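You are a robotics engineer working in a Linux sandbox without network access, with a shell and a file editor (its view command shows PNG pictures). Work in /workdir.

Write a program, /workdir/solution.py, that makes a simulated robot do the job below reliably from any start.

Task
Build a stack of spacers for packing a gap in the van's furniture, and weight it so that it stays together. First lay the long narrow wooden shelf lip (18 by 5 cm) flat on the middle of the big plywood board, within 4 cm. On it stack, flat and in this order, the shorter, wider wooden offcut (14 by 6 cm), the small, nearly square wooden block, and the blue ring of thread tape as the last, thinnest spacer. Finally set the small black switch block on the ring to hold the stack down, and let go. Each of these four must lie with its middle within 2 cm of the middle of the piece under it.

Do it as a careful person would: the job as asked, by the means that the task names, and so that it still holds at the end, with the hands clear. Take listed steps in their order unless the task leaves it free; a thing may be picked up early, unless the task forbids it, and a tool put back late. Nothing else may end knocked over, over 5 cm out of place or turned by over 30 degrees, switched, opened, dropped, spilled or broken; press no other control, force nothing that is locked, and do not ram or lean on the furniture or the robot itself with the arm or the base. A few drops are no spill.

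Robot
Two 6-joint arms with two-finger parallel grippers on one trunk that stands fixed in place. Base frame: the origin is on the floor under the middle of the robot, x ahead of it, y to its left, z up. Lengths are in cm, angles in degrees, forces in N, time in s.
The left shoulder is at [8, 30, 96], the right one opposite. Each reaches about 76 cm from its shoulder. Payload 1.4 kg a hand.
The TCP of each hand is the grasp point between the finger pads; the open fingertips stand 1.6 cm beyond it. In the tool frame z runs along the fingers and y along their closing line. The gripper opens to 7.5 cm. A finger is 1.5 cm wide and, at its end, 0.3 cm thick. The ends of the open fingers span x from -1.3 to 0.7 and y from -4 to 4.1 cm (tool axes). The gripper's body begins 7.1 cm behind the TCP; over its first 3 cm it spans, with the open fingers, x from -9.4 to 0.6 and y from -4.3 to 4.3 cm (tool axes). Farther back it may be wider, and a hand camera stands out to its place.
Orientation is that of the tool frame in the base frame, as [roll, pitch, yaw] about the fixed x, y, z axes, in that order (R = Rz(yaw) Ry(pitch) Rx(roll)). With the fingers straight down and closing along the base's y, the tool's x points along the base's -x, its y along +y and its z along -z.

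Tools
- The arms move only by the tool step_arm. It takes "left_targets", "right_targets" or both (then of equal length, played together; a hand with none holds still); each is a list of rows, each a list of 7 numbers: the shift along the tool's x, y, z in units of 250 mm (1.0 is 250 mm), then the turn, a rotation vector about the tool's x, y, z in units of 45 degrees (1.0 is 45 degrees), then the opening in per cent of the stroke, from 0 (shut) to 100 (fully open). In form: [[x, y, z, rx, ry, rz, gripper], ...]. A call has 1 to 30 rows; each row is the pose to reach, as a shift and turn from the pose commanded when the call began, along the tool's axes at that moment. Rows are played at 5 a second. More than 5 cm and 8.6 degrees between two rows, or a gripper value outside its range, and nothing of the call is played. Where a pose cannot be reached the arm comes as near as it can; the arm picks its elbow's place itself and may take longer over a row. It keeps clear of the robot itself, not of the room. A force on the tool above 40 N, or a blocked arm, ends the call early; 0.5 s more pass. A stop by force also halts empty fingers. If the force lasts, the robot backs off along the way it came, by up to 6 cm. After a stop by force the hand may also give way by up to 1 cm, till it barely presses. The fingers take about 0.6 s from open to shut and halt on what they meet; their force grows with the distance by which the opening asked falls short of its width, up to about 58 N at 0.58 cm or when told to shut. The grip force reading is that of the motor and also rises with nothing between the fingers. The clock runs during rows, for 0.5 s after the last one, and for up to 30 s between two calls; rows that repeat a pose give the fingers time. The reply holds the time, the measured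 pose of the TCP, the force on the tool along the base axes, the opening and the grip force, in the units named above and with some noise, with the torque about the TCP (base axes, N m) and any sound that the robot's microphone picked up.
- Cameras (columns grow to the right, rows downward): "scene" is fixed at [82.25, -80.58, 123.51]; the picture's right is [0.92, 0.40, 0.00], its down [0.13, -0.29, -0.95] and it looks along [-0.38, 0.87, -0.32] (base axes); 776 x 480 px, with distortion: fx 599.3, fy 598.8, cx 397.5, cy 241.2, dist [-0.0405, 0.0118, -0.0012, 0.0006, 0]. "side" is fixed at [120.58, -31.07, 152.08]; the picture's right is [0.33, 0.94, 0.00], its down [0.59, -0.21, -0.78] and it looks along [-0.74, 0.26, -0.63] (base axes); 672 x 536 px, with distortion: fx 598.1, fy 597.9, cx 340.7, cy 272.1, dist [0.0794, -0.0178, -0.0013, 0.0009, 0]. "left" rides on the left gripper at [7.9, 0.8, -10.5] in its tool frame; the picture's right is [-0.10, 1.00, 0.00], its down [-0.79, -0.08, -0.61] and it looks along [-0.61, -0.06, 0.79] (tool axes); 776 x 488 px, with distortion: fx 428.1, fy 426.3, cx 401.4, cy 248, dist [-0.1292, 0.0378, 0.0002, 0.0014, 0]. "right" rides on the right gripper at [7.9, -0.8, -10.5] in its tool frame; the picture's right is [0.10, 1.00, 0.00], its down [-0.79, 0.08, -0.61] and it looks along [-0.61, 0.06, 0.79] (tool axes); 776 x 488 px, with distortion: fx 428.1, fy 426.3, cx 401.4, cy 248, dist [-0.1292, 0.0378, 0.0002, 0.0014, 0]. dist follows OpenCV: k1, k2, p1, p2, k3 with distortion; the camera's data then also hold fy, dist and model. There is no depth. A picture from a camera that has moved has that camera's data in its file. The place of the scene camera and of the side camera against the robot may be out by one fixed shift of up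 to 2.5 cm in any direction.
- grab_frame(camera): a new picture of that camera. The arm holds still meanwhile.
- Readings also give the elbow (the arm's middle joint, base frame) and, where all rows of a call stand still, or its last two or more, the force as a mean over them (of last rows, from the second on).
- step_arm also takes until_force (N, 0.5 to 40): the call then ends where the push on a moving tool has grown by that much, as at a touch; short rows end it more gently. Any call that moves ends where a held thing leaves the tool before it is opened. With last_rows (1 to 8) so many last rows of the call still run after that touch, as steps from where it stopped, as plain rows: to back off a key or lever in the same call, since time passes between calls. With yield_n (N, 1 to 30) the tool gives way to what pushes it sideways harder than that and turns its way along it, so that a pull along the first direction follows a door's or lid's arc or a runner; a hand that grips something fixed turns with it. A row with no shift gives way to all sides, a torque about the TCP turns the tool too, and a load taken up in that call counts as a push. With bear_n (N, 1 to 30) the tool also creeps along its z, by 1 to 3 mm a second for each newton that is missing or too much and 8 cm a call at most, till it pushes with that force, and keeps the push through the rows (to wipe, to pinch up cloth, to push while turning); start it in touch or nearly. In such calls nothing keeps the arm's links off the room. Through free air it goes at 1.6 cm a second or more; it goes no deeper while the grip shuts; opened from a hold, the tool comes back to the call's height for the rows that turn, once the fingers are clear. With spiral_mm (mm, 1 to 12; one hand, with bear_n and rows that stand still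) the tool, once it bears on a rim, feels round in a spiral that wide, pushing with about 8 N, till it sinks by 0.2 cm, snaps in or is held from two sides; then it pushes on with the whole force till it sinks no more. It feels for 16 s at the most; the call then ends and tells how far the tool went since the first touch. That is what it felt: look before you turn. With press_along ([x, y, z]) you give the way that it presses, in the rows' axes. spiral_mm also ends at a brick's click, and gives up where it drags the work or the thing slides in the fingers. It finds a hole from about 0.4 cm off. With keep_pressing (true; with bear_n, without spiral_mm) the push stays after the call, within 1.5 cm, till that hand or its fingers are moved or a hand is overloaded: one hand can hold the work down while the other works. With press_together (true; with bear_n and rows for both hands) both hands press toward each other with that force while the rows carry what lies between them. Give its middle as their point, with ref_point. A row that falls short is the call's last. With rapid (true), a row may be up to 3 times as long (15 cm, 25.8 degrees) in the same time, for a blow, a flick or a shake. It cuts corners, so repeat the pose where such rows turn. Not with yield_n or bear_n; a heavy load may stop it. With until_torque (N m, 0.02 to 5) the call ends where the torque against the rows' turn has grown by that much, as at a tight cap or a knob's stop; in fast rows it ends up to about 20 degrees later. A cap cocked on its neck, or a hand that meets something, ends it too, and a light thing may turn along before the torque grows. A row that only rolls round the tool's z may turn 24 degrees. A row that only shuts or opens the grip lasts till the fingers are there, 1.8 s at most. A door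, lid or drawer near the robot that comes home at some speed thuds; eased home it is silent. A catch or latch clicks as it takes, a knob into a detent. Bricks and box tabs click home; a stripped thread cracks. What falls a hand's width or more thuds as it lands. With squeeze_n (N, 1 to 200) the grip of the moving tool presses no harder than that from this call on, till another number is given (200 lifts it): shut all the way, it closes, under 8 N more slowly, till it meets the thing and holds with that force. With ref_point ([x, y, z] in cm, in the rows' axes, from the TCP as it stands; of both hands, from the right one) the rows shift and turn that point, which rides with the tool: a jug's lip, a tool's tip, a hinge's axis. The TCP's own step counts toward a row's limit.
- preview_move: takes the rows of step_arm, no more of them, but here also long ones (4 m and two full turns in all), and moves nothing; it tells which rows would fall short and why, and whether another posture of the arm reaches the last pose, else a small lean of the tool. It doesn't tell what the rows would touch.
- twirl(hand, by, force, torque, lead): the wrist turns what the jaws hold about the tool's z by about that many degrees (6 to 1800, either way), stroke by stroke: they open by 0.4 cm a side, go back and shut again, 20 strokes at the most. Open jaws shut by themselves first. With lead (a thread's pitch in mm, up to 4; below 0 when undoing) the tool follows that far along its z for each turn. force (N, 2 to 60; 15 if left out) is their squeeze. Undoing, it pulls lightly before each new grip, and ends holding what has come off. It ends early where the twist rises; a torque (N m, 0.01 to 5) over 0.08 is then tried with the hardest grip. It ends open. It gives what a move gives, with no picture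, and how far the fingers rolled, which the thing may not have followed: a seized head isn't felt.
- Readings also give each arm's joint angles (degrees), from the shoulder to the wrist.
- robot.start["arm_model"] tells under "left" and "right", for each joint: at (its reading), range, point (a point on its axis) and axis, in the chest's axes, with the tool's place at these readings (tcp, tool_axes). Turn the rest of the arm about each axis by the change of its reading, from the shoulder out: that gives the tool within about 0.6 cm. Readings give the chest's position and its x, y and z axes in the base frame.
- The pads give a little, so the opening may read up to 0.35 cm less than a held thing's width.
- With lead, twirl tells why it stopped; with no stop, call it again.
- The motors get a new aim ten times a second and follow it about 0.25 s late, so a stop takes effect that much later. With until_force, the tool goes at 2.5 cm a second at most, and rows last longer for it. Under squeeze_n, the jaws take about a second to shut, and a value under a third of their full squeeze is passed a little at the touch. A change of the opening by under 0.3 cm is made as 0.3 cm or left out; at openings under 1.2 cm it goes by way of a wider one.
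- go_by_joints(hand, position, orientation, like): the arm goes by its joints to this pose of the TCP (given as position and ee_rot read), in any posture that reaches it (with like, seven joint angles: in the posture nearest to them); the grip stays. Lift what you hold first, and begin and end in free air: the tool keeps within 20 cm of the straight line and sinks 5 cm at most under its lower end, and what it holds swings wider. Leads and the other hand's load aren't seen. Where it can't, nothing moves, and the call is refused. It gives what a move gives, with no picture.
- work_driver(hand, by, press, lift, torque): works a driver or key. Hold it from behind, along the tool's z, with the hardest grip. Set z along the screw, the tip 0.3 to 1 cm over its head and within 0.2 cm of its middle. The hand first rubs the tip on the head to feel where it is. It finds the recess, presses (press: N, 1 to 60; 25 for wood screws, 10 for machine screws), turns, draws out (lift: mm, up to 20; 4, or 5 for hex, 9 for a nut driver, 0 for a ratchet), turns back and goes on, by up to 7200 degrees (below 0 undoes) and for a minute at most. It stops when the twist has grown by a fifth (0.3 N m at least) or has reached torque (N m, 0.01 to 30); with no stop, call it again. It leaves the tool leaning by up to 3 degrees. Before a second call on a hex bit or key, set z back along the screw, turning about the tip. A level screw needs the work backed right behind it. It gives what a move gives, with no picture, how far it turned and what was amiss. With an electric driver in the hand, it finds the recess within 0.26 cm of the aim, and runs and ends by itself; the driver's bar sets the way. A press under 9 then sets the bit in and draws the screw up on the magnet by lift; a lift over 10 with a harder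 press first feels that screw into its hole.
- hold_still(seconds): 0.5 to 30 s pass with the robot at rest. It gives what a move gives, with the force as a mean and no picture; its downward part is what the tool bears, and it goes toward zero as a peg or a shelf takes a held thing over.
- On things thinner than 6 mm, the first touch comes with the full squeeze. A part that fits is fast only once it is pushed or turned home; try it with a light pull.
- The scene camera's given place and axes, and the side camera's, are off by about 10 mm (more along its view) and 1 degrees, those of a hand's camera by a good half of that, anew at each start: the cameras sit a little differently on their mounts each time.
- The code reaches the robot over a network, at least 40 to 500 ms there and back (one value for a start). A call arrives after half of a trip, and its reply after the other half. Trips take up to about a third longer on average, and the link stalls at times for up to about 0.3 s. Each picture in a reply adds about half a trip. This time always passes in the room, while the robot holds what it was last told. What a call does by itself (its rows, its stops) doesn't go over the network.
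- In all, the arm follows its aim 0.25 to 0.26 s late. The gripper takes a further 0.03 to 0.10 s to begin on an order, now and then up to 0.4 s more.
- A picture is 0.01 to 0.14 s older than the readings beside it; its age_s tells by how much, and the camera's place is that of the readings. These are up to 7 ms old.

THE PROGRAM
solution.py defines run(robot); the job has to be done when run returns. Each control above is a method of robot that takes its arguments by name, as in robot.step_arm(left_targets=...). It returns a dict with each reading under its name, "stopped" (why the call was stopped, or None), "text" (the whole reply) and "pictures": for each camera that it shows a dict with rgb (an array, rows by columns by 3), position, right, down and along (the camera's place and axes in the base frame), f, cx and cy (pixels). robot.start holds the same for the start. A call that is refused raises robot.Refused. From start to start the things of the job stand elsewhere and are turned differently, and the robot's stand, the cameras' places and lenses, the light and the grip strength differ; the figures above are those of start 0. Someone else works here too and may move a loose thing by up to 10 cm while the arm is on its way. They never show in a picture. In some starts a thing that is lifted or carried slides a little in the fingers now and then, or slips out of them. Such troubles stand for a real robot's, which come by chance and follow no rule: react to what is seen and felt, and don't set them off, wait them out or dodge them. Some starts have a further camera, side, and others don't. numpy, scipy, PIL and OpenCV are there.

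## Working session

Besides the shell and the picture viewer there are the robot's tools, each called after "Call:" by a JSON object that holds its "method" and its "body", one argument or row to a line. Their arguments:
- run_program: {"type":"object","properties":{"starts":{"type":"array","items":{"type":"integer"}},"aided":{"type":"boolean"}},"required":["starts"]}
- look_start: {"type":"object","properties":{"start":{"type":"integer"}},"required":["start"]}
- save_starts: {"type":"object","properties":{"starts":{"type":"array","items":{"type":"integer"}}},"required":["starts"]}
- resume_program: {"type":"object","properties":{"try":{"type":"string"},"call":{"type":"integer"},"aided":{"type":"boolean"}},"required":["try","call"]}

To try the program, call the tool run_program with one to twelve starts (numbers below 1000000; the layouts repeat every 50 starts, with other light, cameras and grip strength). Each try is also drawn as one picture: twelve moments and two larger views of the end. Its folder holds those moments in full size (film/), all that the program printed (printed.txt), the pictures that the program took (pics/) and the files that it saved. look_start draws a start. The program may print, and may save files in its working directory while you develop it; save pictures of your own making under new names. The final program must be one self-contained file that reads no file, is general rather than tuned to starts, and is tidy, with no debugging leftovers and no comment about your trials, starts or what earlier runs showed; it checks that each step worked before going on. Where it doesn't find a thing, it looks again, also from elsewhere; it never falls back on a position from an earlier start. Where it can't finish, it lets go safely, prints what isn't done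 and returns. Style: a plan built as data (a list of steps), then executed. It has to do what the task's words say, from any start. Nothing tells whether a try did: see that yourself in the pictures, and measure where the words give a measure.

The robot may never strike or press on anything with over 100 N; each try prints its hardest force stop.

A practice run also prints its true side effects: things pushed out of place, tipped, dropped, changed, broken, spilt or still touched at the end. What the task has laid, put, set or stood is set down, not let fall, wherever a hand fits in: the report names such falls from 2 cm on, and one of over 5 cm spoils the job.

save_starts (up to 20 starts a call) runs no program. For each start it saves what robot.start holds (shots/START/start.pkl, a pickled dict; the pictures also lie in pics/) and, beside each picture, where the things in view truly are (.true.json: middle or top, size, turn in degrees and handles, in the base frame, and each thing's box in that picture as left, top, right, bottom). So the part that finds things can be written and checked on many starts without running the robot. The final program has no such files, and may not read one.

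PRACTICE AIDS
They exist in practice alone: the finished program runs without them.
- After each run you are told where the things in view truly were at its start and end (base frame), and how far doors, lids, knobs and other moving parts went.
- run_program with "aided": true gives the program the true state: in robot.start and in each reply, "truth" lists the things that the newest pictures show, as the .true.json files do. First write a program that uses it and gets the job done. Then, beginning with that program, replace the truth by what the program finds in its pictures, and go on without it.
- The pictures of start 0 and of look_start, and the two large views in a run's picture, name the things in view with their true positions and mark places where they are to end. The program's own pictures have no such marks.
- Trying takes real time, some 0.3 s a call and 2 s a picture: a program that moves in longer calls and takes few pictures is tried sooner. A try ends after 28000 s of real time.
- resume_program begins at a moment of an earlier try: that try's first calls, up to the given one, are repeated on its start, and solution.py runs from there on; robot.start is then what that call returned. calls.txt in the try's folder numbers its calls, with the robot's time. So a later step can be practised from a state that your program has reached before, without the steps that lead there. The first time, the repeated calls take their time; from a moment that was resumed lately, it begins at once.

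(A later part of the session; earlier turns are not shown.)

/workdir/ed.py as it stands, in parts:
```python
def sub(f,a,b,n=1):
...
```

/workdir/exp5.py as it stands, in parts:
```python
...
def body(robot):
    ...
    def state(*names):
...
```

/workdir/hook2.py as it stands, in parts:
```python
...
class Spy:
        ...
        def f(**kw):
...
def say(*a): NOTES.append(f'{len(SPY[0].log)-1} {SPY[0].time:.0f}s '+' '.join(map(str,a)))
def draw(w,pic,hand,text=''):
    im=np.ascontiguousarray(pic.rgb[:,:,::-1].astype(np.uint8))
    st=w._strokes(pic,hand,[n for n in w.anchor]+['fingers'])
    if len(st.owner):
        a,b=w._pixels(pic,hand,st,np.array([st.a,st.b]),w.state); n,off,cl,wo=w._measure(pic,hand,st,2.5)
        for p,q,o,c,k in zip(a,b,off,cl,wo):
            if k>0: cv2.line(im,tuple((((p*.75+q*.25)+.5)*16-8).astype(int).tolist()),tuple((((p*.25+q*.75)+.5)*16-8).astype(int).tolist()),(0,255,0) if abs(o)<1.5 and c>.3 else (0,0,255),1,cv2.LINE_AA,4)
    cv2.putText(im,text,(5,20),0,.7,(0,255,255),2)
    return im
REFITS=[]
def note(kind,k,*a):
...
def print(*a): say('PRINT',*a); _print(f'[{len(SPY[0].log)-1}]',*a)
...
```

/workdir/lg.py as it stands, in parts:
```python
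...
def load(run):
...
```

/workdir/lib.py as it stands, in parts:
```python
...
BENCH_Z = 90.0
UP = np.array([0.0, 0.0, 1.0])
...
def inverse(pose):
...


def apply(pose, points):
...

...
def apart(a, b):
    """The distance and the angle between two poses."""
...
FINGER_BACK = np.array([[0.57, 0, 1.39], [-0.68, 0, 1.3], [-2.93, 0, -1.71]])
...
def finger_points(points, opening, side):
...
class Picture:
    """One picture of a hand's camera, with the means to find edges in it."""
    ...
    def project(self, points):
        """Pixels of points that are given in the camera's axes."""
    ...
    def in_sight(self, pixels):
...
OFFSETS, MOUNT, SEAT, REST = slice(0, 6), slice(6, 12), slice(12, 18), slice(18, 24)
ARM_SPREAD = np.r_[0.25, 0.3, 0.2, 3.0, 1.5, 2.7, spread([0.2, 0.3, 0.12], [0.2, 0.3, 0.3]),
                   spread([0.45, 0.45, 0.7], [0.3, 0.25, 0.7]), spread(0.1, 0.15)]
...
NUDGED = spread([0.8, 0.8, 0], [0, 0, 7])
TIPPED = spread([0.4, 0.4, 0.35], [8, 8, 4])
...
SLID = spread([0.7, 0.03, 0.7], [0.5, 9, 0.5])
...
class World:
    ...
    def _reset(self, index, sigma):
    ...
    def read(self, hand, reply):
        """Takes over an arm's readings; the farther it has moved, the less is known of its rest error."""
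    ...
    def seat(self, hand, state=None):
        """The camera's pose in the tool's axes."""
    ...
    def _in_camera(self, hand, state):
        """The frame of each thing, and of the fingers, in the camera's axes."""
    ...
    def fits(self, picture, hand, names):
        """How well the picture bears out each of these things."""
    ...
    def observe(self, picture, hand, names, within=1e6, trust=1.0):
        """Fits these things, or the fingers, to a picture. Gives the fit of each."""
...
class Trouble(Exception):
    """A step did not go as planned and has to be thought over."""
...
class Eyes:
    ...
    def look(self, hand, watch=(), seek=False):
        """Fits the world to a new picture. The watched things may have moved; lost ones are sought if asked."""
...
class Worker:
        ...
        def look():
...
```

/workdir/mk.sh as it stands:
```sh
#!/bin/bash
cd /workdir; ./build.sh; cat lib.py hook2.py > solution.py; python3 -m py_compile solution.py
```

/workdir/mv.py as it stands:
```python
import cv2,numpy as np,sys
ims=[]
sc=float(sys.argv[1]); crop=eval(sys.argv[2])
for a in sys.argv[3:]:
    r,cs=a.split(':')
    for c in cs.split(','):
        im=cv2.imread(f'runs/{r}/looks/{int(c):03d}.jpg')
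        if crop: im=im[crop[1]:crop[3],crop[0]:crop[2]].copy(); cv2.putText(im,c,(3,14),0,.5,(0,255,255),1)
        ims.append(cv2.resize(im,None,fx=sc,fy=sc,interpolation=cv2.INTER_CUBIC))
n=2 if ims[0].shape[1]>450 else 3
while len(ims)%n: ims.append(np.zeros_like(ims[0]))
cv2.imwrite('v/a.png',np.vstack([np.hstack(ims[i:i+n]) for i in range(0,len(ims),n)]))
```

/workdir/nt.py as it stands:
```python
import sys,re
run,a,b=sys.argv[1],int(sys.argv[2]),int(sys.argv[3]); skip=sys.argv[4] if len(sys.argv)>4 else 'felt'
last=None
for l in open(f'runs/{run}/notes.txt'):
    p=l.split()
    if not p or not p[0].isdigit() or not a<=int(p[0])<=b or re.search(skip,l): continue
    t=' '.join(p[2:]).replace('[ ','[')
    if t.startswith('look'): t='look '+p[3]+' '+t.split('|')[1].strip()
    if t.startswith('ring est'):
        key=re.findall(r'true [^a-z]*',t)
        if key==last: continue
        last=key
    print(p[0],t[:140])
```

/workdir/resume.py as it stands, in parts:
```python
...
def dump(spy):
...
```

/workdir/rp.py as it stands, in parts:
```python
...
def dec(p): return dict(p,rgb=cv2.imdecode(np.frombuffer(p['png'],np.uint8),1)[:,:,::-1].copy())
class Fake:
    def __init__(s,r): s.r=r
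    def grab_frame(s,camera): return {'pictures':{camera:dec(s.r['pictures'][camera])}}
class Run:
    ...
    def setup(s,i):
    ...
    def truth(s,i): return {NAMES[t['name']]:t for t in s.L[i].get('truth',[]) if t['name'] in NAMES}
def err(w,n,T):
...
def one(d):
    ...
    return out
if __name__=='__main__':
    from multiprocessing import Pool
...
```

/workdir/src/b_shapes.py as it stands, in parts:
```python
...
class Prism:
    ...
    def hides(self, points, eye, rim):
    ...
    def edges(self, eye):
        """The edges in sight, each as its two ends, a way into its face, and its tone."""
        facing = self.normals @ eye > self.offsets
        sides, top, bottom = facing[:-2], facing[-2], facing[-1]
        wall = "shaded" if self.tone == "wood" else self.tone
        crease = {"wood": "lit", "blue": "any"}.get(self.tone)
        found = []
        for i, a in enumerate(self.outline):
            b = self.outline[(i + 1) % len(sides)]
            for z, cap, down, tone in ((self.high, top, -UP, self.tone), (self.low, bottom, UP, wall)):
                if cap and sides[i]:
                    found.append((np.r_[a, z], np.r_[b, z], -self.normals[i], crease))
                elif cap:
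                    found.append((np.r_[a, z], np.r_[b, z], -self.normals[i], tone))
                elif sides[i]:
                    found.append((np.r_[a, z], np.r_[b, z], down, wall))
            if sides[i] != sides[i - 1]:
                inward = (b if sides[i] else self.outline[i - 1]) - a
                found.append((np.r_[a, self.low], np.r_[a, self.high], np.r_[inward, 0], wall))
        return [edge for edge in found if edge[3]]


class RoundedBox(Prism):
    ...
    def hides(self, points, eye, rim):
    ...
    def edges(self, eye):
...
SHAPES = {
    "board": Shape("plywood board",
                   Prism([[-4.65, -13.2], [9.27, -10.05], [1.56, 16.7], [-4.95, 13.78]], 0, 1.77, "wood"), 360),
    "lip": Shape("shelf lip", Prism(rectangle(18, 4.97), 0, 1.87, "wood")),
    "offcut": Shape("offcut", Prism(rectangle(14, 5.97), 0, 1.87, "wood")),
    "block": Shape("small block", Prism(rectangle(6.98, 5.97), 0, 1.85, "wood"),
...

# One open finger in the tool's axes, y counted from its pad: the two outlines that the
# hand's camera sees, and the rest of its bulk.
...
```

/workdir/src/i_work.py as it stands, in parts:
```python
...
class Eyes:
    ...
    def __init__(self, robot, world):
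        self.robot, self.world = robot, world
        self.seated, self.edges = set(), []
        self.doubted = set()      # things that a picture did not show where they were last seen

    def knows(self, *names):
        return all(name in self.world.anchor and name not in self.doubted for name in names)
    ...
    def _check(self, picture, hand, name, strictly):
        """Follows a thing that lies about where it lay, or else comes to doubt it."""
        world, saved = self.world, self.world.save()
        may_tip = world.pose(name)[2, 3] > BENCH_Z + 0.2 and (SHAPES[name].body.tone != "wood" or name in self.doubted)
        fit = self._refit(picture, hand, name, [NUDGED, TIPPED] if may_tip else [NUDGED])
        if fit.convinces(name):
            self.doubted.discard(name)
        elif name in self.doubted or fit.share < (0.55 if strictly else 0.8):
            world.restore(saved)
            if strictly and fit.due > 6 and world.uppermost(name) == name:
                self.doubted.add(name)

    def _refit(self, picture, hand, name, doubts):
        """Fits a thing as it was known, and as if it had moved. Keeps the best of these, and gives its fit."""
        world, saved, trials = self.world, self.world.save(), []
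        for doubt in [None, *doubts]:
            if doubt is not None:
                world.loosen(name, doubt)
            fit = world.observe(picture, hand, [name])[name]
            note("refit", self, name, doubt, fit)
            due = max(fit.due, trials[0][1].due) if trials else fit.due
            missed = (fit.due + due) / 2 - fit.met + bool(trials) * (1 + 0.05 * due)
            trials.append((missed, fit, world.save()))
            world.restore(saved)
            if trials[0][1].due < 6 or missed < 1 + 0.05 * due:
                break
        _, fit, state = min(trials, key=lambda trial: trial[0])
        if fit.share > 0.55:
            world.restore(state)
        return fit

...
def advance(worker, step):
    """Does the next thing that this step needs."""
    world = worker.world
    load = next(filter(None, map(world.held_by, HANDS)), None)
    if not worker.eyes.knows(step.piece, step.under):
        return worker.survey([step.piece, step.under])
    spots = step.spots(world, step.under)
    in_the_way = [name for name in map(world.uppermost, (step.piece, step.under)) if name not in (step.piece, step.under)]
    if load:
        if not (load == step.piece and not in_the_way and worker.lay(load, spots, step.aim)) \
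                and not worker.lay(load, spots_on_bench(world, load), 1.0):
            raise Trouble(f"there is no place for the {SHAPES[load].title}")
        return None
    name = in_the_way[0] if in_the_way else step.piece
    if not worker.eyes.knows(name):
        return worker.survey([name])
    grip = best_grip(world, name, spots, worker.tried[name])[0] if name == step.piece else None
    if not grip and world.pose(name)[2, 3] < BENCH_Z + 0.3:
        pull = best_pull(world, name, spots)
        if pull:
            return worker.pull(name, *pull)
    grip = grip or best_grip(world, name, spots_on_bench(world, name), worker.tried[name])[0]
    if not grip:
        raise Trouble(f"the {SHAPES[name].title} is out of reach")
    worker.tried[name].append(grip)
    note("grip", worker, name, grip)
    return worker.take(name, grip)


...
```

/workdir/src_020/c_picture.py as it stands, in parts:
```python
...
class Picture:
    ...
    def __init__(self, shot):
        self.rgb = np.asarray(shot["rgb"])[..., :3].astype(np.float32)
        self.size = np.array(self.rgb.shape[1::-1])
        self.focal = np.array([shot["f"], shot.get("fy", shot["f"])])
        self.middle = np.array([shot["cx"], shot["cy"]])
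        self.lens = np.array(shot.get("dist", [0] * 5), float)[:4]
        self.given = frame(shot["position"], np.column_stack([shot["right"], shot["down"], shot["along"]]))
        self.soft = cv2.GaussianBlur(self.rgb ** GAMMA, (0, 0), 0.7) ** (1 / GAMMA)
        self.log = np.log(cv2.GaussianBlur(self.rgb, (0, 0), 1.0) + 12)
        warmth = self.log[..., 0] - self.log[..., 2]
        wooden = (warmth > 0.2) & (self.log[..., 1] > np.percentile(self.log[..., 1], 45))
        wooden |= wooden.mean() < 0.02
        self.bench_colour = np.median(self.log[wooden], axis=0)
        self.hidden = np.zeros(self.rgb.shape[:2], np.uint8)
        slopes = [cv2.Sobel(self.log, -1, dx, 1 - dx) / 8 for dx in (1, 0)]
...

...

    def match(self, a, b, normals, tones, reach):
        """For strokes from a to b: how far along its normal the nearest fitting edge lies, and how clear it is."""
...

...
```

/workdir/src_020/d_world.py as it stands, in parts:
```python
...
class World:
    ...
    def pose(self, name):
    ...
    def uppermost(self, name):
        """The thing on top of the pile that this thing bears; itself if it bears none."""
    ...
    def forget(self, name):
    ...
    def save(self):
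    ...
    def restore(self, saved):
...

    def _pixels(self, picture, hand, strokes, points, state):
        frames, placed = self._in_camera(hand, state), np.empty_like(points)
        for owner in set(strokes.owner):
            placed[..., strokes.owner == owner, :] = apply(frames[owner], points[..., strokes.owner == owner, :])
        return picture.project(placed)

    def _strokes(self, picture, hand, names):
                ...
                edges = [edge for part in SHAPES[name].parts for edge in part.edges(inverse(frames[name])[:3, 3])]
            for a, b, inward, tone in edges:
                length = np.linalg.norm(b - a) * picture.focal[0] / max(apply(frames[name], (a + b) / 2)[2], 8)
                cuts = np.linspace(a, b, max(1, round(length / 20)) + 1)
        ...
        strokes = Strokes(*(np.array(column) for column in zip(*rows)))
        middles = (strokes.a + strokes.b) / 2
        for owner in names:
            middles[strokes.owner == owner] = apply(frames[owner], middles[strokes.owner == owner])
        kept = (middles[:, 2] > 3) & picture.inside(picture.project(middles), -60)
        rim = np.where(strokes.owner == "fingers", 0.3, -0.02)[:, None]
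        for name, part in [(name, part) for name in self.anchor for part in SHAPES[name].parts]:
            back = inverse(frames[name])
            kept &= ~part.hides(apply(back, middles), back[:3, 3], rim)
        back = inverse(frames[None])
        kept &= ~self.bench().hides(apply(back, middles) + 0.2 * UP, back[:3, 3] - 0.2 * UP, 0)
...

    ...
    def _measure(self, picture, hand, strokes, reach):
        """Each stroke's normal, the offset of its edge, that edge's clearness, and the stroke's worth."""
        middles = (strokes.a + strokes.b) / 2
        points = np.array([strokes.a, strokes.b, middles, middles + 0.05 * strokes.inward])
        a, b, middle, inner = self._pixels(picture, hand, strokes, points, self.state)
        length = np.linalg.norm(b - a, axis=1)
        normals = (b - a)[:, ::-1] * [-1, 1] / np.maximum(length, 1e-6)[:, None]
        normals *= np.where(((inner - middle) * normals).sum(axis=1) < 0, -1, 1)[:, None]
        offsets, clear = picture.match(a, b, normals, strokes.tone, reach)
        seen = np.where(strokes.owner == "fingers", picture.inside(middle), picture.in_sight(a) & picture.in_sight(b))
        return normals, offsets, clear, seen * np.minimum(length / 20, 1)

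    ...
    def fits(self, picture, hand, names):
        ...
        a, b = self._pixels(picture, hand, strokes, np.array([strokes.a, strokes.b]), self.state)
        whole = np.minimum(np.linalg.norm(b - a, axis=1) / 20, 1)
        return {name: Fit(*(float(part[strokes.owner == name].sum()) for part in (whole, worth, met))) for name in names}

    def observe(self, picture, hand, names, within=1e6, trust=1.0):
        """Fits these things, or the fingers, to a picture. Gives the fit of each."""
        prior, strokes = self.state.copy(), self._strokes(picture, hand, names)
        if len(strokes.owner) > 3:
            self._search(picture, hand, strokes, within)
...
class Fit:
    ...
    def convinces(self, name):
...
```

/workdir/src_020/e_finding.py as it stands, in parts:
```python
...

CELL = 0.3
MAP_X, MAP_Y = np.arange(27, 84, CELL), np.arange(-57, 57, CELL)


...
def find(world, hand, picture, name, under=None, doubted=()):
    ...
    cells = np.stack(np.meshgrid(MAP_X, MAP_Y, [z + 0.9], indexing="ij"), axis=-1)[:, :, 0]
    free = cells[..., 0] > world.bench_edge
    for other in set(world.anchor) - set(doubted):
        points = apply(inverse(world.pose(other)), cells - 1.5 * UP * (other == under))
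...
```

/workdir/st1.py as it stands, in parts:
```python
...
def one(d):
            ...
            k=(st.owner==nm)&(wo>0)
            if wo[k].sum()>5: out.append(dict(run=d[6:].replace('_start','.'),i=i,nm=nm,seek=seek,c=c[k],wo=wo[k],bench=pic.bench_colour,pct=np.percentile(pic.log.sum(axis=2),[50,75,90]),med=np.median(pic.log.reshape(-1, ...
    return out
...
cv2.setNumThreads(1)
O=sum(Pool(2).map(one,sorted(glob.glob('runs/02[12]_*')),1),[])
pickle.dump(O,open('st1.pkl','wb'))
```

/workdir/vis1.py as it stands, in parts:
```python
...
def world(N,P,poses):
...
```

```bash
cd /workdir && python3 - <<'E'
s=open('st1.py').read()
s=s.replace("            if wo[k].sum()>5: out.append(dict(","""            P=np.array(list(product((-1.8,-.9,0,.9,1.8),(-1.2,0,1.2),(0.6,1.4,2.2)))); px=pic.project(apply(w._in_camera(h,w.state)[nm],P)); px=px[pic.in_sight(px)]
            xx,yy=np.rint(px).astype(int).T
            if wo[k].sum()>5 and len(px): out.append(dict(ci=pic.log[yy,xx],""")
open('st1.py','w').write(s)
E
OMP_NUM_THREADS=1 python3 st1.py; cat > st2.py <<'E'
import pickle,numpy as np
O=pickle.load(open('st1.pkl','rb'))
def show(nm,tag,f):
    o=[x for x in O if x['nm']==nm]; s=np.array([f(x).mean() for x in o]); g=np.array([x['err']<1.3 and (x['run'],x['i'])!=('22.20',69) for x in o]); bad=np.array([x['run']=='22.20' and 201<x['i']<211 for x in o])
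    print(nm,tag,np.percentile(s[g],[0,1,5,25]).round(2),[f"{o[i]['run']}:{o[i]['i']}" for i in np.argsort(s+~g)[:6]],'bad',s[bad].round(2))
for t in (0.5,1,1.5,2,2.5): show('switch',f'p75 {t}',lambda x:x['ci'].sum(axis=1)<x['pct'][1]-t)
for t in (0.7,1,1.5): show('switch',f'self {t}',lambda x:x['ci'].sum(axis=1)<np.percentile(x['ci'].sum(axis=1),25)+t)
E
python3 st2.py
```

```text
switch p75 0.5 [0.56 0.87 0.97 1.  ] ['21.6:29', '22.19:96', '22.26:172', '22.19:85', '22.26:145', '22.19:82'] bad [0.53 0.42 0.49 0.82]
switch p75 1 [0.   0.62 0.87 1.  ] ['22.24:101', '21.6:29', '22.23:73', '22.24:36', '21.6:49', '22.19:96'] bad [0.49 0.4  0.44 0.6 ]
switch p75 1.5 [0.   0.32 0.82 0.98] ['22.24:101', '22.23:73', '22.24:36', '21.6:49', '21.6:29', '22.23:149'] bad [0.49 0.36 0.36 0.44]
switch p75 2 [0.   0.27 0.67 0.93] ['22.24:101', '21.16:9', '22.23:73', '22.24:36', '21.6:29', '21.6:49'] bad [0.49 0.31 0.29 0.29]
switch p75 2.5 [0.   0.15 0.24 0.84] ['22.24:101', '22.23:83', '21.16:9', '21.16:82', '22.24:36', '22.23:73'] bad [0.29 0.18 0.13 0.16]
switch self 0.7 [0.27 0.31 0.6  0.82] ['21.6:49', '21.6:24', '21.6:29', '22.24:36', '21.6:73', '22.26:222'] bad [0.49 0.36 0.36 0.44]
switch self 1 [0.27 0.53 0.69 0.87] ['21.6:49', '21.6:29', '21.15:133', '22.26:222', '22.23:218', '22.23:223'] bad [0.49 0.36 0.42 0.6 ]
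switch self 1.5 [0.27 0.6  0.8  0.93] ['21.6:49', '21.6:29', '21.15:133', '22.23:149', '22.19:96', '22.23:176'] bad [0.49 0.42 0.49 0.62]
```

```bash
cd /workdir && python3 nt.py 022_start21 0 30 | cut -c1-150; grep -n "look" runs/022_start21/notes.txt | head -5 | cut -c1-200; python3 mv.py 0.62 None 022_start21:9,14; python3 - <<'E'
import glob,json,numpy as np
D={}
for f in glob.glob('shots/*/pics/*scene.true.json')+glob.glob('shots/*/*scene.true.json'):
    T=json.load(open(f)); T=T if isinstance(T,list) else T['things']
    for t in T:
        c=np.array(t['centre'][:2]); D.setdefault(t['name'],[]).append([*c,min(np.linalg.norm(c-[8,s]) for s in (30,-30))])
for n,v in D.items():
    v=np.array(v)
    if len(v)>25: print(n,len(v),v.min(0).round(0),v.max(0).round(0))
E
```

```text
3 look l 
6 look r 
9 look l 
15 look r rin=4/7 N5/7 DOUBT ['ring']
15 GRIP lip left at [48.44 34.58 90. ] yaw 21 hd 21 tilt 43 short 0.4 edge 37.1
21 look l lip=15/26 N15/24 rin=0/0 DOUBT ['ring']
21 lineup 7.5 [0.27 0.43 -0.01] 1.0
24 look l rin=0/0 lip=18/33 N23/43 DOUBT ['ring']
24 lineup 3.2 [-0.13 -0.42 0.04] 0.5
27 look l rin=0/0 lip=15/40 N22/44 DOUBT ['lip', 'ring']
27 PRINT Trouble: the shelf lip is no longer where it was
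1:3 4s look l *  |  
2:6 8s look r   |  
3:9 16s look l * lip0.91/34 blo1.00/20 rin0.91/11 swi0.90/5 |  
4:15 38s look r  lip1.00/27 blo0.99/19 rin0.52/7 boa1.00/39 off1.00/19 | rin=4/7 N5/7 DOUBT ['ring']
6:21 53s look l * lip0.55/26 boa0.94/14 | lip=15/26 N15/24 rin=0/0 DOUBT ['ring']
shelf lip 40 [44. 22. 37.] [65. 40. 58.]
plywood offcut 40 [56. -7. 53.] [66.  3. 64.]
bamboo offcut 40 [ 45. -41.  37.] [ 63. -21.  56.]
mounting block 40 [ 43. -17.  37.] [53. -7. 51.]
thread tape 40 [43. -5. 43.] [53.  5. 54.]
switch block 40 [43.  7. 37.] [53. 17. 51.]
first pronged nut 40 [ 43. -17.  37.] [53. -7. 51.]
relays drawer 40 [ 58. -14.  53.] [68. -4. 66.]
strip fuse 53 [67. 32. 59.] [81. 42. 74.]
main bench second door 29 [42. 34. 34.] [52. 44. 46.]
wire connector 41 [ 67. -21.  60.] [80. -7. 74.]
pliers drawer 26 [ 59. -63.  56.] [ 69. -53.  67.][ WARN:0@0.024] global loadsave.cpp:275 findDecoder imread_('runs/022_start21/looks/014.jpg'): can't open/read file: check file path/integrity
Traceback (most recent call last):
  File "/workdir/mv.py", line 9, in <module>
    ims.append(cv2.resize(im,None,fx=sc,fy=sc,interpolation=cv2.INTER_CUBIC))
               ~~~~~~~~~~^^^^^^^^^^^^^^^^^^^^^^^^^^^^^^^^^^^^^^^^^^^^^^^^^^^
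cv2.error: OpenCV(4.12.0) /io/opencv/modules/imgproc/src/resize.cpp:4208: error: (-215:Assertion failed) !ssize.empty() in function 'resize'
```

View /workdir/v/a.png

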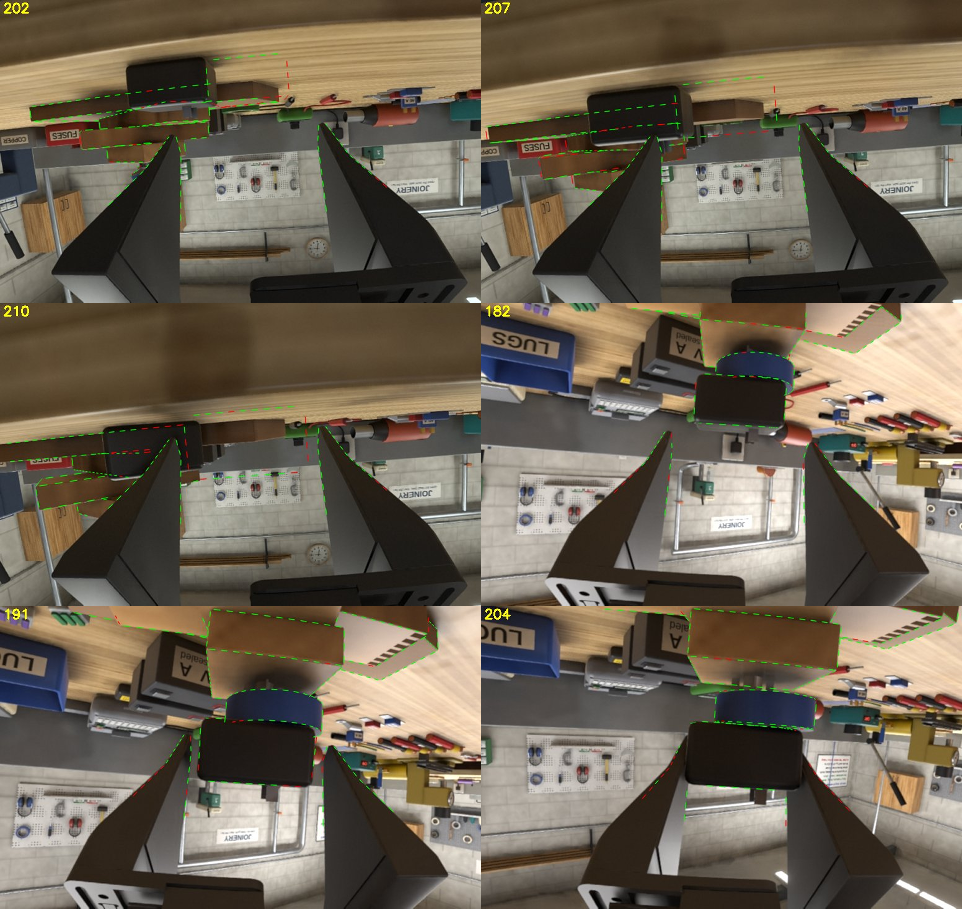

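```bash
cd /workdir && python3 mv.py 0.62 None 022_start21:9,15,21,24; grep -n "swi" runs/022_start21/notes.txt | head -8 | cut -c1-160
```

```text
3:9 16s look l * lip0.91/34 blo1.00/20 rin0.91/11 swi0.90/5 |  
12:31 69s look l  blo0.83/20 rin0.85/12 swi0.85/5 boa0.77/46 lip0.92/33 | rin=9/12 N11/12 lip=16/33 N15/33 
36:64 119s look l  blo0.98/14 swi0.62/4 boa1.00/28 off0.99/24 lip0.92/38 | lip=36/38 boa=28/28 
38:69 128s look r  blo0.91/30 swi0.48/7 boa1.00/28 off0.99/41 lip1.00/25 | swi=3/7 N3/7 off=41/41 
40:72 132s look r  blo0.97/20 swi0.10/6 boa1.00/19 off0.98/51 lip0.99/23 | swi=2/6 off=50/51 
42:75 136s look r  blo0.96/12 swi0.21/7 boa1.00/17 off1.00/57 lip1.00/20 | swi=3/7 N3/6 off=57/57 
45:80 144s look r  blo0.94/24 swi0.36/7 boa0.94/26 off1.00/56 lip1.00/24 | off=56/56 swi=4/7 N4/7 
97:153 253s look l  blo0.84/40 rin0.99/24 swi0.63/7 boa0.97/10 off0.86/16 | rin=23/24 blo=34/40 N34/41 swi=4/7 N4/7 
```

View /workdir/v/a.png

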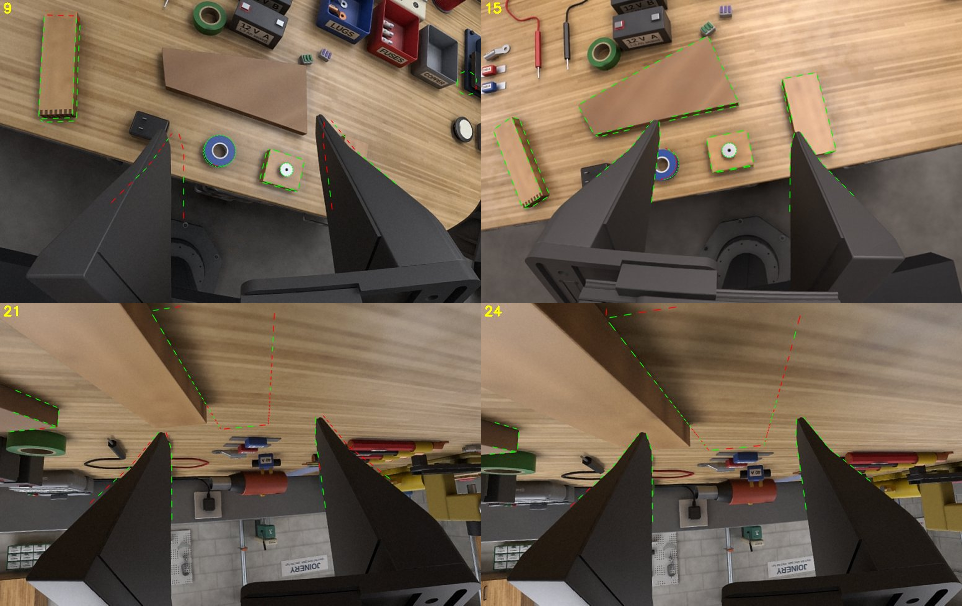

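```bash
cd /workdir && cp -r src src_022 && cat > e1.py <<'E'
from ed import sub
# 1 depth-scaled tolerance
sub('d_world.py','''    def _pixels(self, picture, hand, strokes, points, state):
        frames, placed = self._in_camera(hand, state), np.empty_like(points)
        for owner in set(strokes.owner):
            placed[..., strokes.owner == owner, :] = apply(frames[owner], points[..., strokes.owner == owner, :])
        return picture.project(placed)
''','''    def _placed(self, hand, strokes, points, state):
        """Points of the strokes, in the camera's axes."""
        frames, placed = self._in_camera(hand, state), np.empty_like(points)
        for owner in set(strokes.owner):
            placed[..., strokes.owner == owner, :] = apply(frames[owner], points[..., strokes.owner == owner, :])
        return placed

    def _pixels(self, picture, hand, strokes, points, state):
        return picture.project(self._placed(hand, strokes, points, state))

    def _in_the_open(self, frames, points, names, rim=-0.02):
        """Which of these points, given in the camera's axes, none of the named things hides."""
        kept = np.ones(len(points), bool)
        for name in names:
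            back = inverse(frames[name])
            for part in SHAPES[name].parts:
                kept &= ~part.hides(apply(back, points), back[:3, 3], rim)
        return kept
''')
sub('d_world.py','''        middles = (strokes.a + strokes.b) / 2
        for owner in names:
            middles[strokes.owner == owner] = apply(frames[owner], middles[strokes.owner == owner])
        kept = (middles[:, 2] > 3) & picture.inside(picture.project(middles), -60)
        rim = np.where(strokes.owner == "fingers", 0.3, -0.02)[:, None]
        for name, part in [(name, part) for name in self.anchor for part in SHAPES[name].parts]:
            back = inverse(frames[name])
            kept &= ~part.hides(apply(back, middles), back[:3, 3], rim)
''','''        middles = self._placed(hand, strokes, (strokes.a + strokes.b) / 2, self.state)
        kept = (middles[:, 2] > 3) & picture.inside(picture.project(middles), -60)
        kept &= self._in_the_open(frames, middles, self.anchor, np.where(strokes.owner == "fingers", 0.3, -0.02)[:, None])
''')
sub('d_world.py','''        """Each stroke's normal, the offset of its edge, that edge's clearness, and the stroke's worth."""
        middles = (strokes.a + strokes.b) / 2
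        points = np.array([strokes.a, strokes.b, middles, middles + 0.05 * strokes.inward])
        a, b, middle, inner = self._pixels(picture, hand, strokes, points, self.state)
''','''        """Each stroke's normal, the offset of its edge, that edge's clearness, and the stroke's worth.

        Offsets count in pixels, or close to the camera in the shapes' own exactness.
        """
        middles = (strokes.a + strokes.b) / 2
        points = np.array([strokes.a, strokes.b, middles, middles + 0.05 * strokes.inward])
        points = self._placed(hand, strokes, points, self.state)
        a, b, middle, inner = picture.project(points)
        unit = np.maximum(EXACTNESS * picture.focal[0] / np.maximum(points[2, :, 2:], 6), 1)
''')
sub('d_world.py','picture.match(a, b, normals, strokes.tone, reach)','picture.match(a, b, normals * unit, strokes.tone, reach)')
sub('d_world.py','return normals, offsets, clear, seen','return normals / unit, offsets, clear, seen')
sub('b_shapes.py','''# One open finger''','''EXACTNESS = 0.045     # of these shapes

# One open finger''')
# 2 wood on wood
sub('d_world.py','''            for a, b, inward, tone in edges:
                length''','''            on_bench = name in SHAPES and self.pose(name)[2, 3] < BENCH_Z + 1
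            for a, b, inward, tone in edges:
                tone = "any" if tone == "wood" and not on_bench else tone
                length''')
# 3 switch
sub('b_shapes.py','''        found = []
        for a, b, _, tone in self.core.edges(eye):
            out = np.cross(b - a, eye - a)
            out *= np.sign(out @ (a - self.high / 2 * UP)) * self.radius / np.linalg.norm(out)
            found.append((a + out, b + out, -out, tone))
        # Seen at a low angle the top shines, and its near rim shows better than its far one.
        if 0.08 < (eye[2] - self.high) / np.linalg.norm(eye[:2]) < 0.4:
''','''        # Seen at a low angle the top shines, so that its near rim shows and not its far one.
        found, shines = [], 0.08 < (eye[2] - self.high) / np.linalg.norm(eye[:2]) < 0.4
        for a, b, _, tone in self.core.edges(eye):
            out = np.cross(b - a, eye - a)
            out *= np.sign(out @ (a - self.high / 2 * UP)) * self.radius / np.linalg.norm(out)
            if not (shines and a[2] == self.core.high):
                found.append((a + out, b + out, -out, tone))
        if shines:
''')
# 4 darkness
sub('c_picture.py','''        self.hidden = np.zeros(self.rgb''','''        self.dark = self.log.sum(axis=2) < np.percentile(self.log.sum(axis=2), 75) - 0.6
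        self.hidden = np.zeros(self.rgb''')
sub('c_picture.py','''    def match(self''','''    def darkness(self, points):
        """The share of these points, given in the camera's axes, that lie on something dark."""
        pixels = self.project(points)
        x, y = np.rint(pixels[self.in_sight(pixels)]).astype(int).T
        return self.dark[y, x].mean() if len(x) else 1.0

    def match(self''')
sub('d_world.py','''        whole = np.minimum(np.linalg.norm(b - a, axis=1) / 20, 1)
''','''        whole = np.minimum(np.linalg.norm(b - a, axis=1) / 20, 1)
        if "switch" in names:
            frames = self._in_camera(hand, self.state)
            inside = apply(frames["switch"], SWITCH_INSIDE)
            dark = picture.darkness(inside[self._in_the_open(frames, inside, set(self.anchor) - {"switch"})])
            met[strokes.owner == "switch"] *= min(dark / 0.8, 1) ** 2
''')
sub('b_shapes.py','''EXACTNESS = 0.045''','''SWITCH_INSIDE = np.array(list(product(np.linspace(-1.8, 1.8, 5), (-1.2, 0, 1.2), (0.6, 1.4, 2.2))))
EXACTNESS = 0.045''')
# 5 reach
sub('e_finding.py','''    free = cells[..., 0] > world.bench_edge
''','''    reach = np.min([np.linalg.norm((cells - arm.points[0])[..., :2], axis=-1) for arm in world.kinematics.values()], axis=0)
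    free = (cells[..., 0] > world.bench_edge) & (reach < FARTHEST + np.linalg.norm(shape.body.outline, axis=1).max())
''')
sub('e_finding.py','''CELL = 0.3
''','''CELL = 0.3
FARTHEST = 65      # from a shoulder to the near end of a thing that is worth finding
''')
sub('i_work.py','''    if not grip:
        raise Trouble(f"the {SHAPES[name].title} is out of reach")''','''    if not grip:
        world.forget(name)
        raise Trouble(f"the {SHAPES[name].title} is out of reach")''')
# 6
sub('i_work.py','''        self.doubted = set()      # things that a picture did not show where they were last seen
''','''        self.doubted = set()      # things that a picture did not show where they were last seen
        self.alarms = []          # each such thing and its place
''')
sub('i_work.py','''        if fit.convinces(name):
            self.doubted.discard(name)
        elif name in self.doubted or fit.share < (0.55 if strictly else 0.8):
            world.restore(saved)
            if strictly and fit.due > 6 and world.uppermost(name) == name:
                self.doubted.add(name)
''','''        false_alarms = sum(other == name and apart(pose, world.pose(name))[0] < 1.5 for other, pose in self.alarms)
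        if fit.convinces(name):
            self.doubted.discard(name)
        elif name in self.doubted or fit.share < (0.6 - 0.15 * false_alarms if strictly else 0.8):
            world.restore(saved)
            if strictly and fit.due > 6 and world.uppermost(name) == name and name not in self.doubted:
                self.doubted.add(name)
                self.alarms.append((name, world.pose(name)))
''')
sub('i_work.py','''            trials.append((missed, fit, world.save()))
            world.restore(saved)''','''            if not trials or world.holder[name] or fit.share > 0.72:
                trials.append((missed, fit, world.save()))
            world.restore(saved)''')
E
python3 e1.py && ./build.sh && (time OMP_NUM_THREADS=1 timeout 570 python3 rp.py r1.pkl 021_ 022_) 2>&1 | tail -4 && python3 rs.py r1.pkl
```

```text
real	6m44.053s
user	12m34.447s
sys	0m16.242s
1038 looks 781s unseated 360
false doubt 3 | 22.20:69 boa 12/38, 22.23:43 lip 14/33, 22.24:19 lip 8/29
missed move 3 | 22.20:210 swi 6.4 17/20, 22.26:132 off 2.9 14/20, 22.26:136 off 3.7 10/16
wrong 15 | 22.17:9 lip 1.6 33/33, 22.17:9 rin 1.7 10/11, 22.17:9 swi 1.5 6/6, 22.19:9 off 2.3 22/22, 22.20:9 lip 4.9 27/28, 22.21:9 lip 2.2 31/34, 22.21:9 blo 1.5 20/20, 22.21:9 rin 1.5 10/11, 22.21:9 swi 1.7 5/5, 22.26:9 boa 2.7 42/42, 22.26:9 off 2.8 18/18, 22.26:9 blo 2.3 18/18, 22.26:9 rin 2.2 10/11, 22.26:9 swi 2.2 7/7, 22.26:14 lip 1.7 23/23
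lean 20 | 21.10:183 rin 1v7, 21.10:187 rin 0v7, 21.12:155 rin 2v8, 21.12:159 rin 0v6, 21.12:162 rin 0v6, 21.16:177 swi 0v9, 21.16:179 swi 0v10, 21.16:181 rin 2v7, 21.16:181 swi 2v8, 22.19:185 swi 13v0, 22.19:188 swi 12v0, 22.19:191 swi 12v0, 22.19:196 swi 14v1, 22.19:200 swi 1v12, 22.19:202 swi 0v12, 22.19:204 swi 1v12, 22.23:197 rin 0v6, 22.23:199 rin 0v6, 22.26:231 swi 0v6, 22.26:234 swi 0v6
board watched [0.63 0.86 0.94 0.97] held  found 17
lip watched [0.68 0.87 0.93 0.97] held [0.79 0.83 0.95 0.97] found 30
offcut watched [0.86 0.93 0.97 0.99] held [0.9  0.96 0.98 0.99] found 16
block watched [0.77 0.85 0.9  0.92] held [0.82 0.85 0.9  0.92] found 16
ring watched [0.77 0.85 0.93 0.98] held [0.86 0.89 0.95 0.98] found 14
switch watched [0.67 0.79 0.92 0.95] held [0.65 0.79 0.92 0.97] found 15
```

```bash
cd /workdir && cat > rv.py <<'E'
"""replay looks and draw: rv.py SCALE RUN:call,call ..."""
import rp,sys,lib
from rp import *
src=open('hook2.py').read(); exec(src[src.index('def draw'):src.index('REFITS=[]')])
ims=[]; sc=float(sys.argv[1])
for a in sys.argv[2:]:
    r,cs=a.split(':'); R=Run(r)
    for c in map(int,cs.split(',')):
        e,w,h,watch,seek=R.setup(c); log=[]; last={}
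        def nt(kind,k,*a):
            if kind=='look': last['pic']=a[1]
            else: log.append(f"{a[0][:3]}{ {id(None):'=',id(SLID):'S',id(NUDGED):'N',id(TIPPED):'T'}.get(id(a[1]),'?')}{a[2].met:.0f}/{a[2].due:.0f}")
        lib.note=nt; e.look(h,watch=watch,seek=seek); T=R.truth(c)
        f=w.fits(last['pic'],h,['fingers'])['fingers']
        print(r,c,h,watch,' '.join(log),'doubt',e.doubted,'seated',e.seated,f'fingers {f.met:.0f}/{f.due:.0f}',{n:round(err(w,n,T) or 0,1) for n in watch})
        ims.append(cv2.resize(draw(w,last['pic'],h,str(c)),None,fx=sc,fy=sc,interpolation=cv2.INTER_AREA))
n=2 if ims[0].shape[1]>400 else 3
if len(ims)==1: n=1
while len(ims)%n: ims.append(np.zeros_like(ims[0]))
cv2.imwrite('v/a.png',np.vstack([np.hstack(ims[i:i+n]) for i in range(0,len(ims),n)]))
E
OMP_NUM_THREADS=1 python3 rv.py 0.7 022_start23:43 022_start24:19 022_start21:9 022_start26:128; python3 - <<'E'
import pickle,collections
O=pickle.load(open('/workdir/r1.pkl','rb'))
C=collections.defaultdict(list)
for o in O:
    if not o['seated']: C[o['run']].append(o['i'])
for k,v in C.items(): print(k,len(v),v[:4],v[-1])
E
```

```text
022_start23 43 right ['lip'] lip=17/33 lipN23/32 boa=9/18 boaN18/19 doubt {'lip'} seated set() fingers 12/30 {'lip': 0.0}
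022_start24 19 left ['lip'] lip=6/29 lipN15/30 doubt {'lip'} seated {'right'} fingers 18/28 {'lip': 0.8}
022_start21 9 left []  doubt set() seated {'right'} fingers 15/30 {}
022_start26 128 left ['offcut'] blo=31/33 off=59/80 offN37/60 boa=9/17 boaN7/15 doubt set() seated set() fingers 16/18 {'offcut': 0.1}
021_start10 8 [14, 64, 68, 71] 84
021_start12 45 [3, 9, 20, 23] 210
021_start13 36 [3, 6, 9, 14] 206
021_start14 29 [3, 6, 9, 14] 183
021_start15 20 [6, 15, 67, 70] 127
021_start6 17 [3, 9, 19, 29] 107
022_start17 16 [3, 9, 19, 29] 88
022_start18 8 [3, 9, 31, 36] 51
022_start19 48 [3, 9, 23, 26] 208
022_start20 21 [74, 107, 110, 112] 168
022_start21 3 [3, 9, 21] 21
022_start22 13 [19, 22, 25, 30] 125
022_start23 30 [3, 6, 9, 14] 236
022_start24 3 [3, 9, 19] 19
022_start26 63 [3, 6, 9, 14] 241
```

View /workdir/v/a.png

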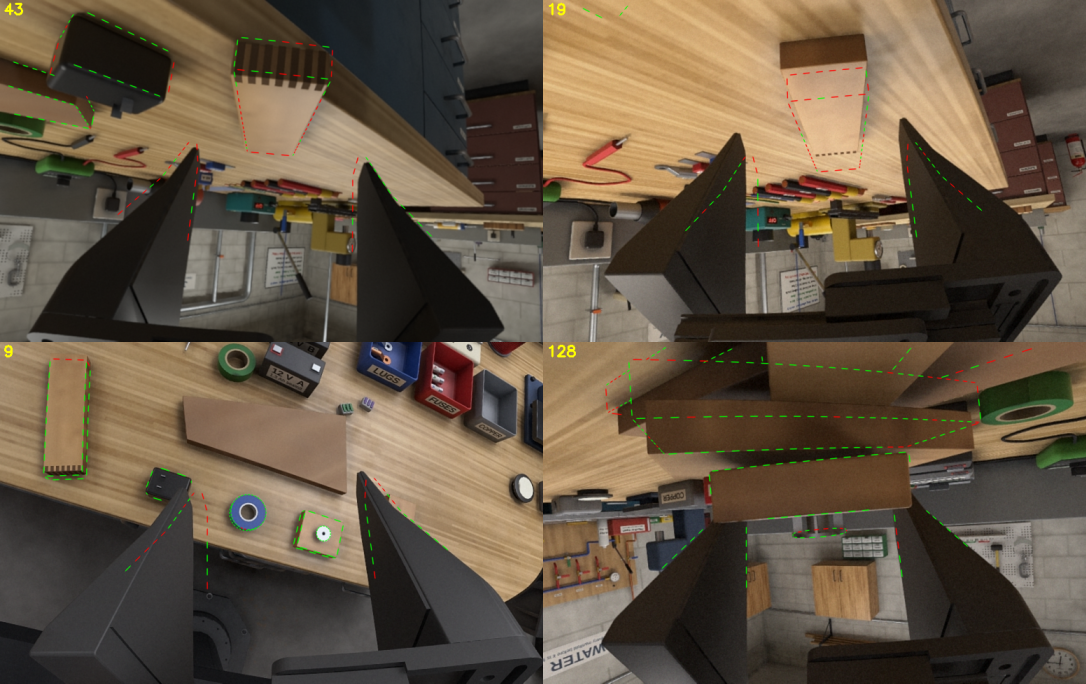

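```bash
cd /workdir && cat > fs.py <<'E'
import rp,sys,lib,glob
from rp import *
def one(d):
    R=Run(d); out=[]; cnt={'left':0,'right':0}
    for i,r in enumerate(R.L):
        if r['call']!='grab_frame': continue
        e,w,h,watch,seek=R.setup(i)
        if w.opening[h]<7.3 or cnt[h]>=5: continue
        cnt[h]+=1
        pic=Picture(dec(R.L[i]['pictures'][h])); res=[]
        for seed in range(3):
            w.random=np.random.default_rng(seed); w._reset(w.index[h],ARM_SPREAD); w.anchor.clear(); w.holder.clear()
            f=w.observe(pic,h,['fingers'],trust=0.2)['fingers']; s=w.state[w.index[h][SEAT]]
            tips=pic.project(apply(inverse(w.seat(h)),np.vstack([finger_points(FINGER_BACK,7.5,sd) for sd in (1,-1)])))
            res.append((f.share,s.copy(),tips))
        out.append((d[6:].replace('_start','.'),h,i,res))
    return out
if __name__=='__main__':
    from multiprocessing import Pool
    cv2.setNumThreads(1)
    O=sum(Pool(2).map(one,sorted(glob.glob('runs/02[12]_*')),1),[])
    pickle.dump(O,open('fs.pkl','wb'))
    keys=sorted({o[:2] for o in O})
    for k in keys:
        o=[x for x in O if x[:2]==k]; best=max((r for x in o for r in x[3]),key=lambda r:r[0])
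        print(k[0],k[1][0],' | '.join(' '.join(f"{r[0]*100:.0f}{'' if abs(r[2]-best[2]).max()<4 else 'x'}" for r in x[3]) for x in o),(best[1]/ARM_SPREAD[SEAT]).round(1))
E
OMP_NUM_THREADS=1 python3 fs.py
```

```text
21.10 l 99 99 99 | 84 84 84 | 97 97 97 | 98 98 98 | 80 80 80 [-0.6  0.4  1.4 -0.  -0.   0.3]
21.10 r 91 91 91 | 87 87 87 | 89 89 88 | 90 90 90 | 93 93 93 [ 0.3 -0.4  0.1  0.  -0.  -0.1]
21.11 l 100 100 100 | 100 100 100 | 100 100 100 | 99 99 99 | 99 99 99 [ 0.1  0.6  0.5 -0.1  0.1  0.1]
21.11 r 100 100 100 | 100 100 100 | 95 95 95 | 99 99 99 | 92 92 92 [ 1.   0.2  1.  -0.1  0.1 -0.2]
21.12 l 65 65 65 | 77 78 74 | 81 81 78 | 70 69 70 | 74 72 75 [ 0.9  0.  -0.5 -0.   0.1 -0.2]
21.12 r 100 100 100 | 99 99 99 | 99 99 99 | 100 100 100 | 95 95 95 [ 0.4  1.2 -0.3 -0.1  0.  -0.1]
21.13 l 75 75 75 | 74 75 74 | 76 77 76 | 86 82 83 | 79 78 78 [ 1.4 -0.6  0.1  0.1  0.1 -0.2]
21.13 r 84x 83x 83x | 74 74 74 | 87 88 86 | 71 71 69 | 64x 61x 63x [-0.1 -1.7 -0.9  0.2 -0.  -0.1]
21.14 l 88 88 88 | 86 86 86 | 88 88 88 | 85 85 85 | 90 90 90 [-0.2 -0.4  0.1  0.1  0.   0.1]
21.14 r 90 90 90 | 80x 75 75 | 91 91 94 | 86 86 86 | 75 75 75 [-0.4 -0.2 -0.7  0.  -0.1 -0.1]
21.15 l 100 100 100 | 97 97 97 | 99 98 99 | 99 99 99 | 97 97 97 [ 0.1  0.9  1.2 -0.1  0.1  0.3]
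21.15 r 66 64 70 | 55 55 54 | 67x 67x 67x | 61 65 65 | 47x 51x 48x [-0.1  0.8  0.4 -0.1 -0.  -0. ]
21.16 l 100 100 100 | 100 100 100 | 100 100 100 | 100 100 100 | 94 94 94 [-0.4 -0.3 -0.6  0.1 -0.   0.2]
21.16 r 100 100 100 | 100 100 100 | 99 99 99 | 98 98 98 | 89 88 90 [ 2.   0.7  0.2 -0.1  0.2 -0.3]
21.6 l 61 64 61 | 62 62 63 | 59 59 62 | 63 66 66 | 50 50 50 [ 0.1  0.5 -0.2 -0.1  0.   0. ]
21.6 r 100 100 100 | 95 95 95 | 94 94 94 | 92 92 92 | 98 98 98 [-0.8  0.   0.4 -0.  -0.1  0.1]
22.17 l 72 72 72 | 70 70 69 | 93 93 93 | 90 90 90 | 73x 74x 74x [ 1.2  0.5 -0.5 -0.1  0.2 -0. ]
22.17 r 100 100 100 | 100 100 100 | 100 100 100 | 100 100 100 | 88 88 88 [ 0.2 -0.4 -0.7  0.1 -0.  -0.2]
22.18 l 89 89 89 | 86 86 86 | 91 91 91 | 87 87 87 | 83 83 83 [ 0.6 -0.  -0.1 -0.   0.1  0.2]
22.18 r 100 100 100 | 92 90 92 | 100 100 100 | 97 97 97 | 99 99 99 [-0.7  0.8  0.1 -0.1 -0.2 -0.2]
22.19 l 75x 75x 75x | 88 68x 83 | 68x 68x 68x | 77x 83x 77x | 66x 67x 69x [-0.4 -0.3 -0.5  0.1 -0.   0.2]
22.19 r 98 98 98 | 94 94 94 | 95 95 95 | 97 97 97 | 96 96 96 [-1.3 -0.5 -0.2  0.1 -0.2 -0.1]
22.20 l 100 100 100 | 96 96 96 | 97 97 97 | 98 98 98 | 98 98 98 [ 0.1 -0.3  0.4  0.1  0.1  0.2]
22.20 r 100 100 100 | 94 94 94 | 96 96 96 | 99 99 99 | 92 92 92 [-0.3  0.  -0.6 -0.  -0.1 -0.2]
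22.21 l 79x 79x 80x | 72x 70x 67x | 80 80 80 | 84 84 84 | 78 80 78 [ 1.   0.2  1.3 -0.   0.1  0. ]
22.21 r 100 100 100 | 97 97 97 | 95 95 95 | 100 100 100 | 91 91 91 [ 0.3  0.4 -0.6 -0.   0.  -0.1]
22.22 l 100 100 100 | 97 97 97 | 96 96 96 | 92 92 92 | 78x 77x 76x [ 0.3  0.  -0.8 -0.   0.1  0.2]
22.22 r 99 99 99 | 98 98 98 | 99 99 99 | 100 100 100 | 97 97 96 [ 1.8  1.6  1.5 -0.2  0.3  0. ]
22.23 l 68 68 68 | 75 75 75 | 70 72 70 | 73 73 73 | 62 62 62 [-0.5 -0.3 -0.8  0.  -0.1  0. ]
22.23 r 75 75 75 | 78 77 78 | 84 84 84 | 74 74 74 | 81 81 81 [ 0.  -0.7  0.3  0.1  0.   0. ]
22.24 l 75 75 75 | 69 69 69 | 76 77 76 | 72 73 73 | 69 69 69 [ 0.2  1.7  0.4 -0.2  0.  -0. ]
22.24 r 100 100 100 | 100 100 100 | 100 100 100 | 98 98 98 | 99 99 99 [-1.2 -0.9 -0.4  0.1 -0.2 -0.2]
22.25 l 100 100 100 | 100 100 100 | 98 98 98 | 99 99 99 | 89 91 89 [-0.6 -0.5 -0.7  0.1 -0.   0.3]
22.25 r 100 100 100 | 100 100 100 | 94 94 94 | 97 97 97 | 92 92 92 [ 1.2 -0.3  0.1  0.1  0.1 -0.3]
22.26 l 82 82 82 | 79x 83x 83x | 90 90 90 | 88 89 88 | 84x 87x 84x [ 0.9  0.3  0.5 -0.   0.2  0.1]
22.26 r 65 80x 64 | 68x 76x 68x | 88 83 83 | 68 76x 64x | 68x 70x 68x [-1.1  0.3 -0.7 -0.  -0.1  0.2]
```

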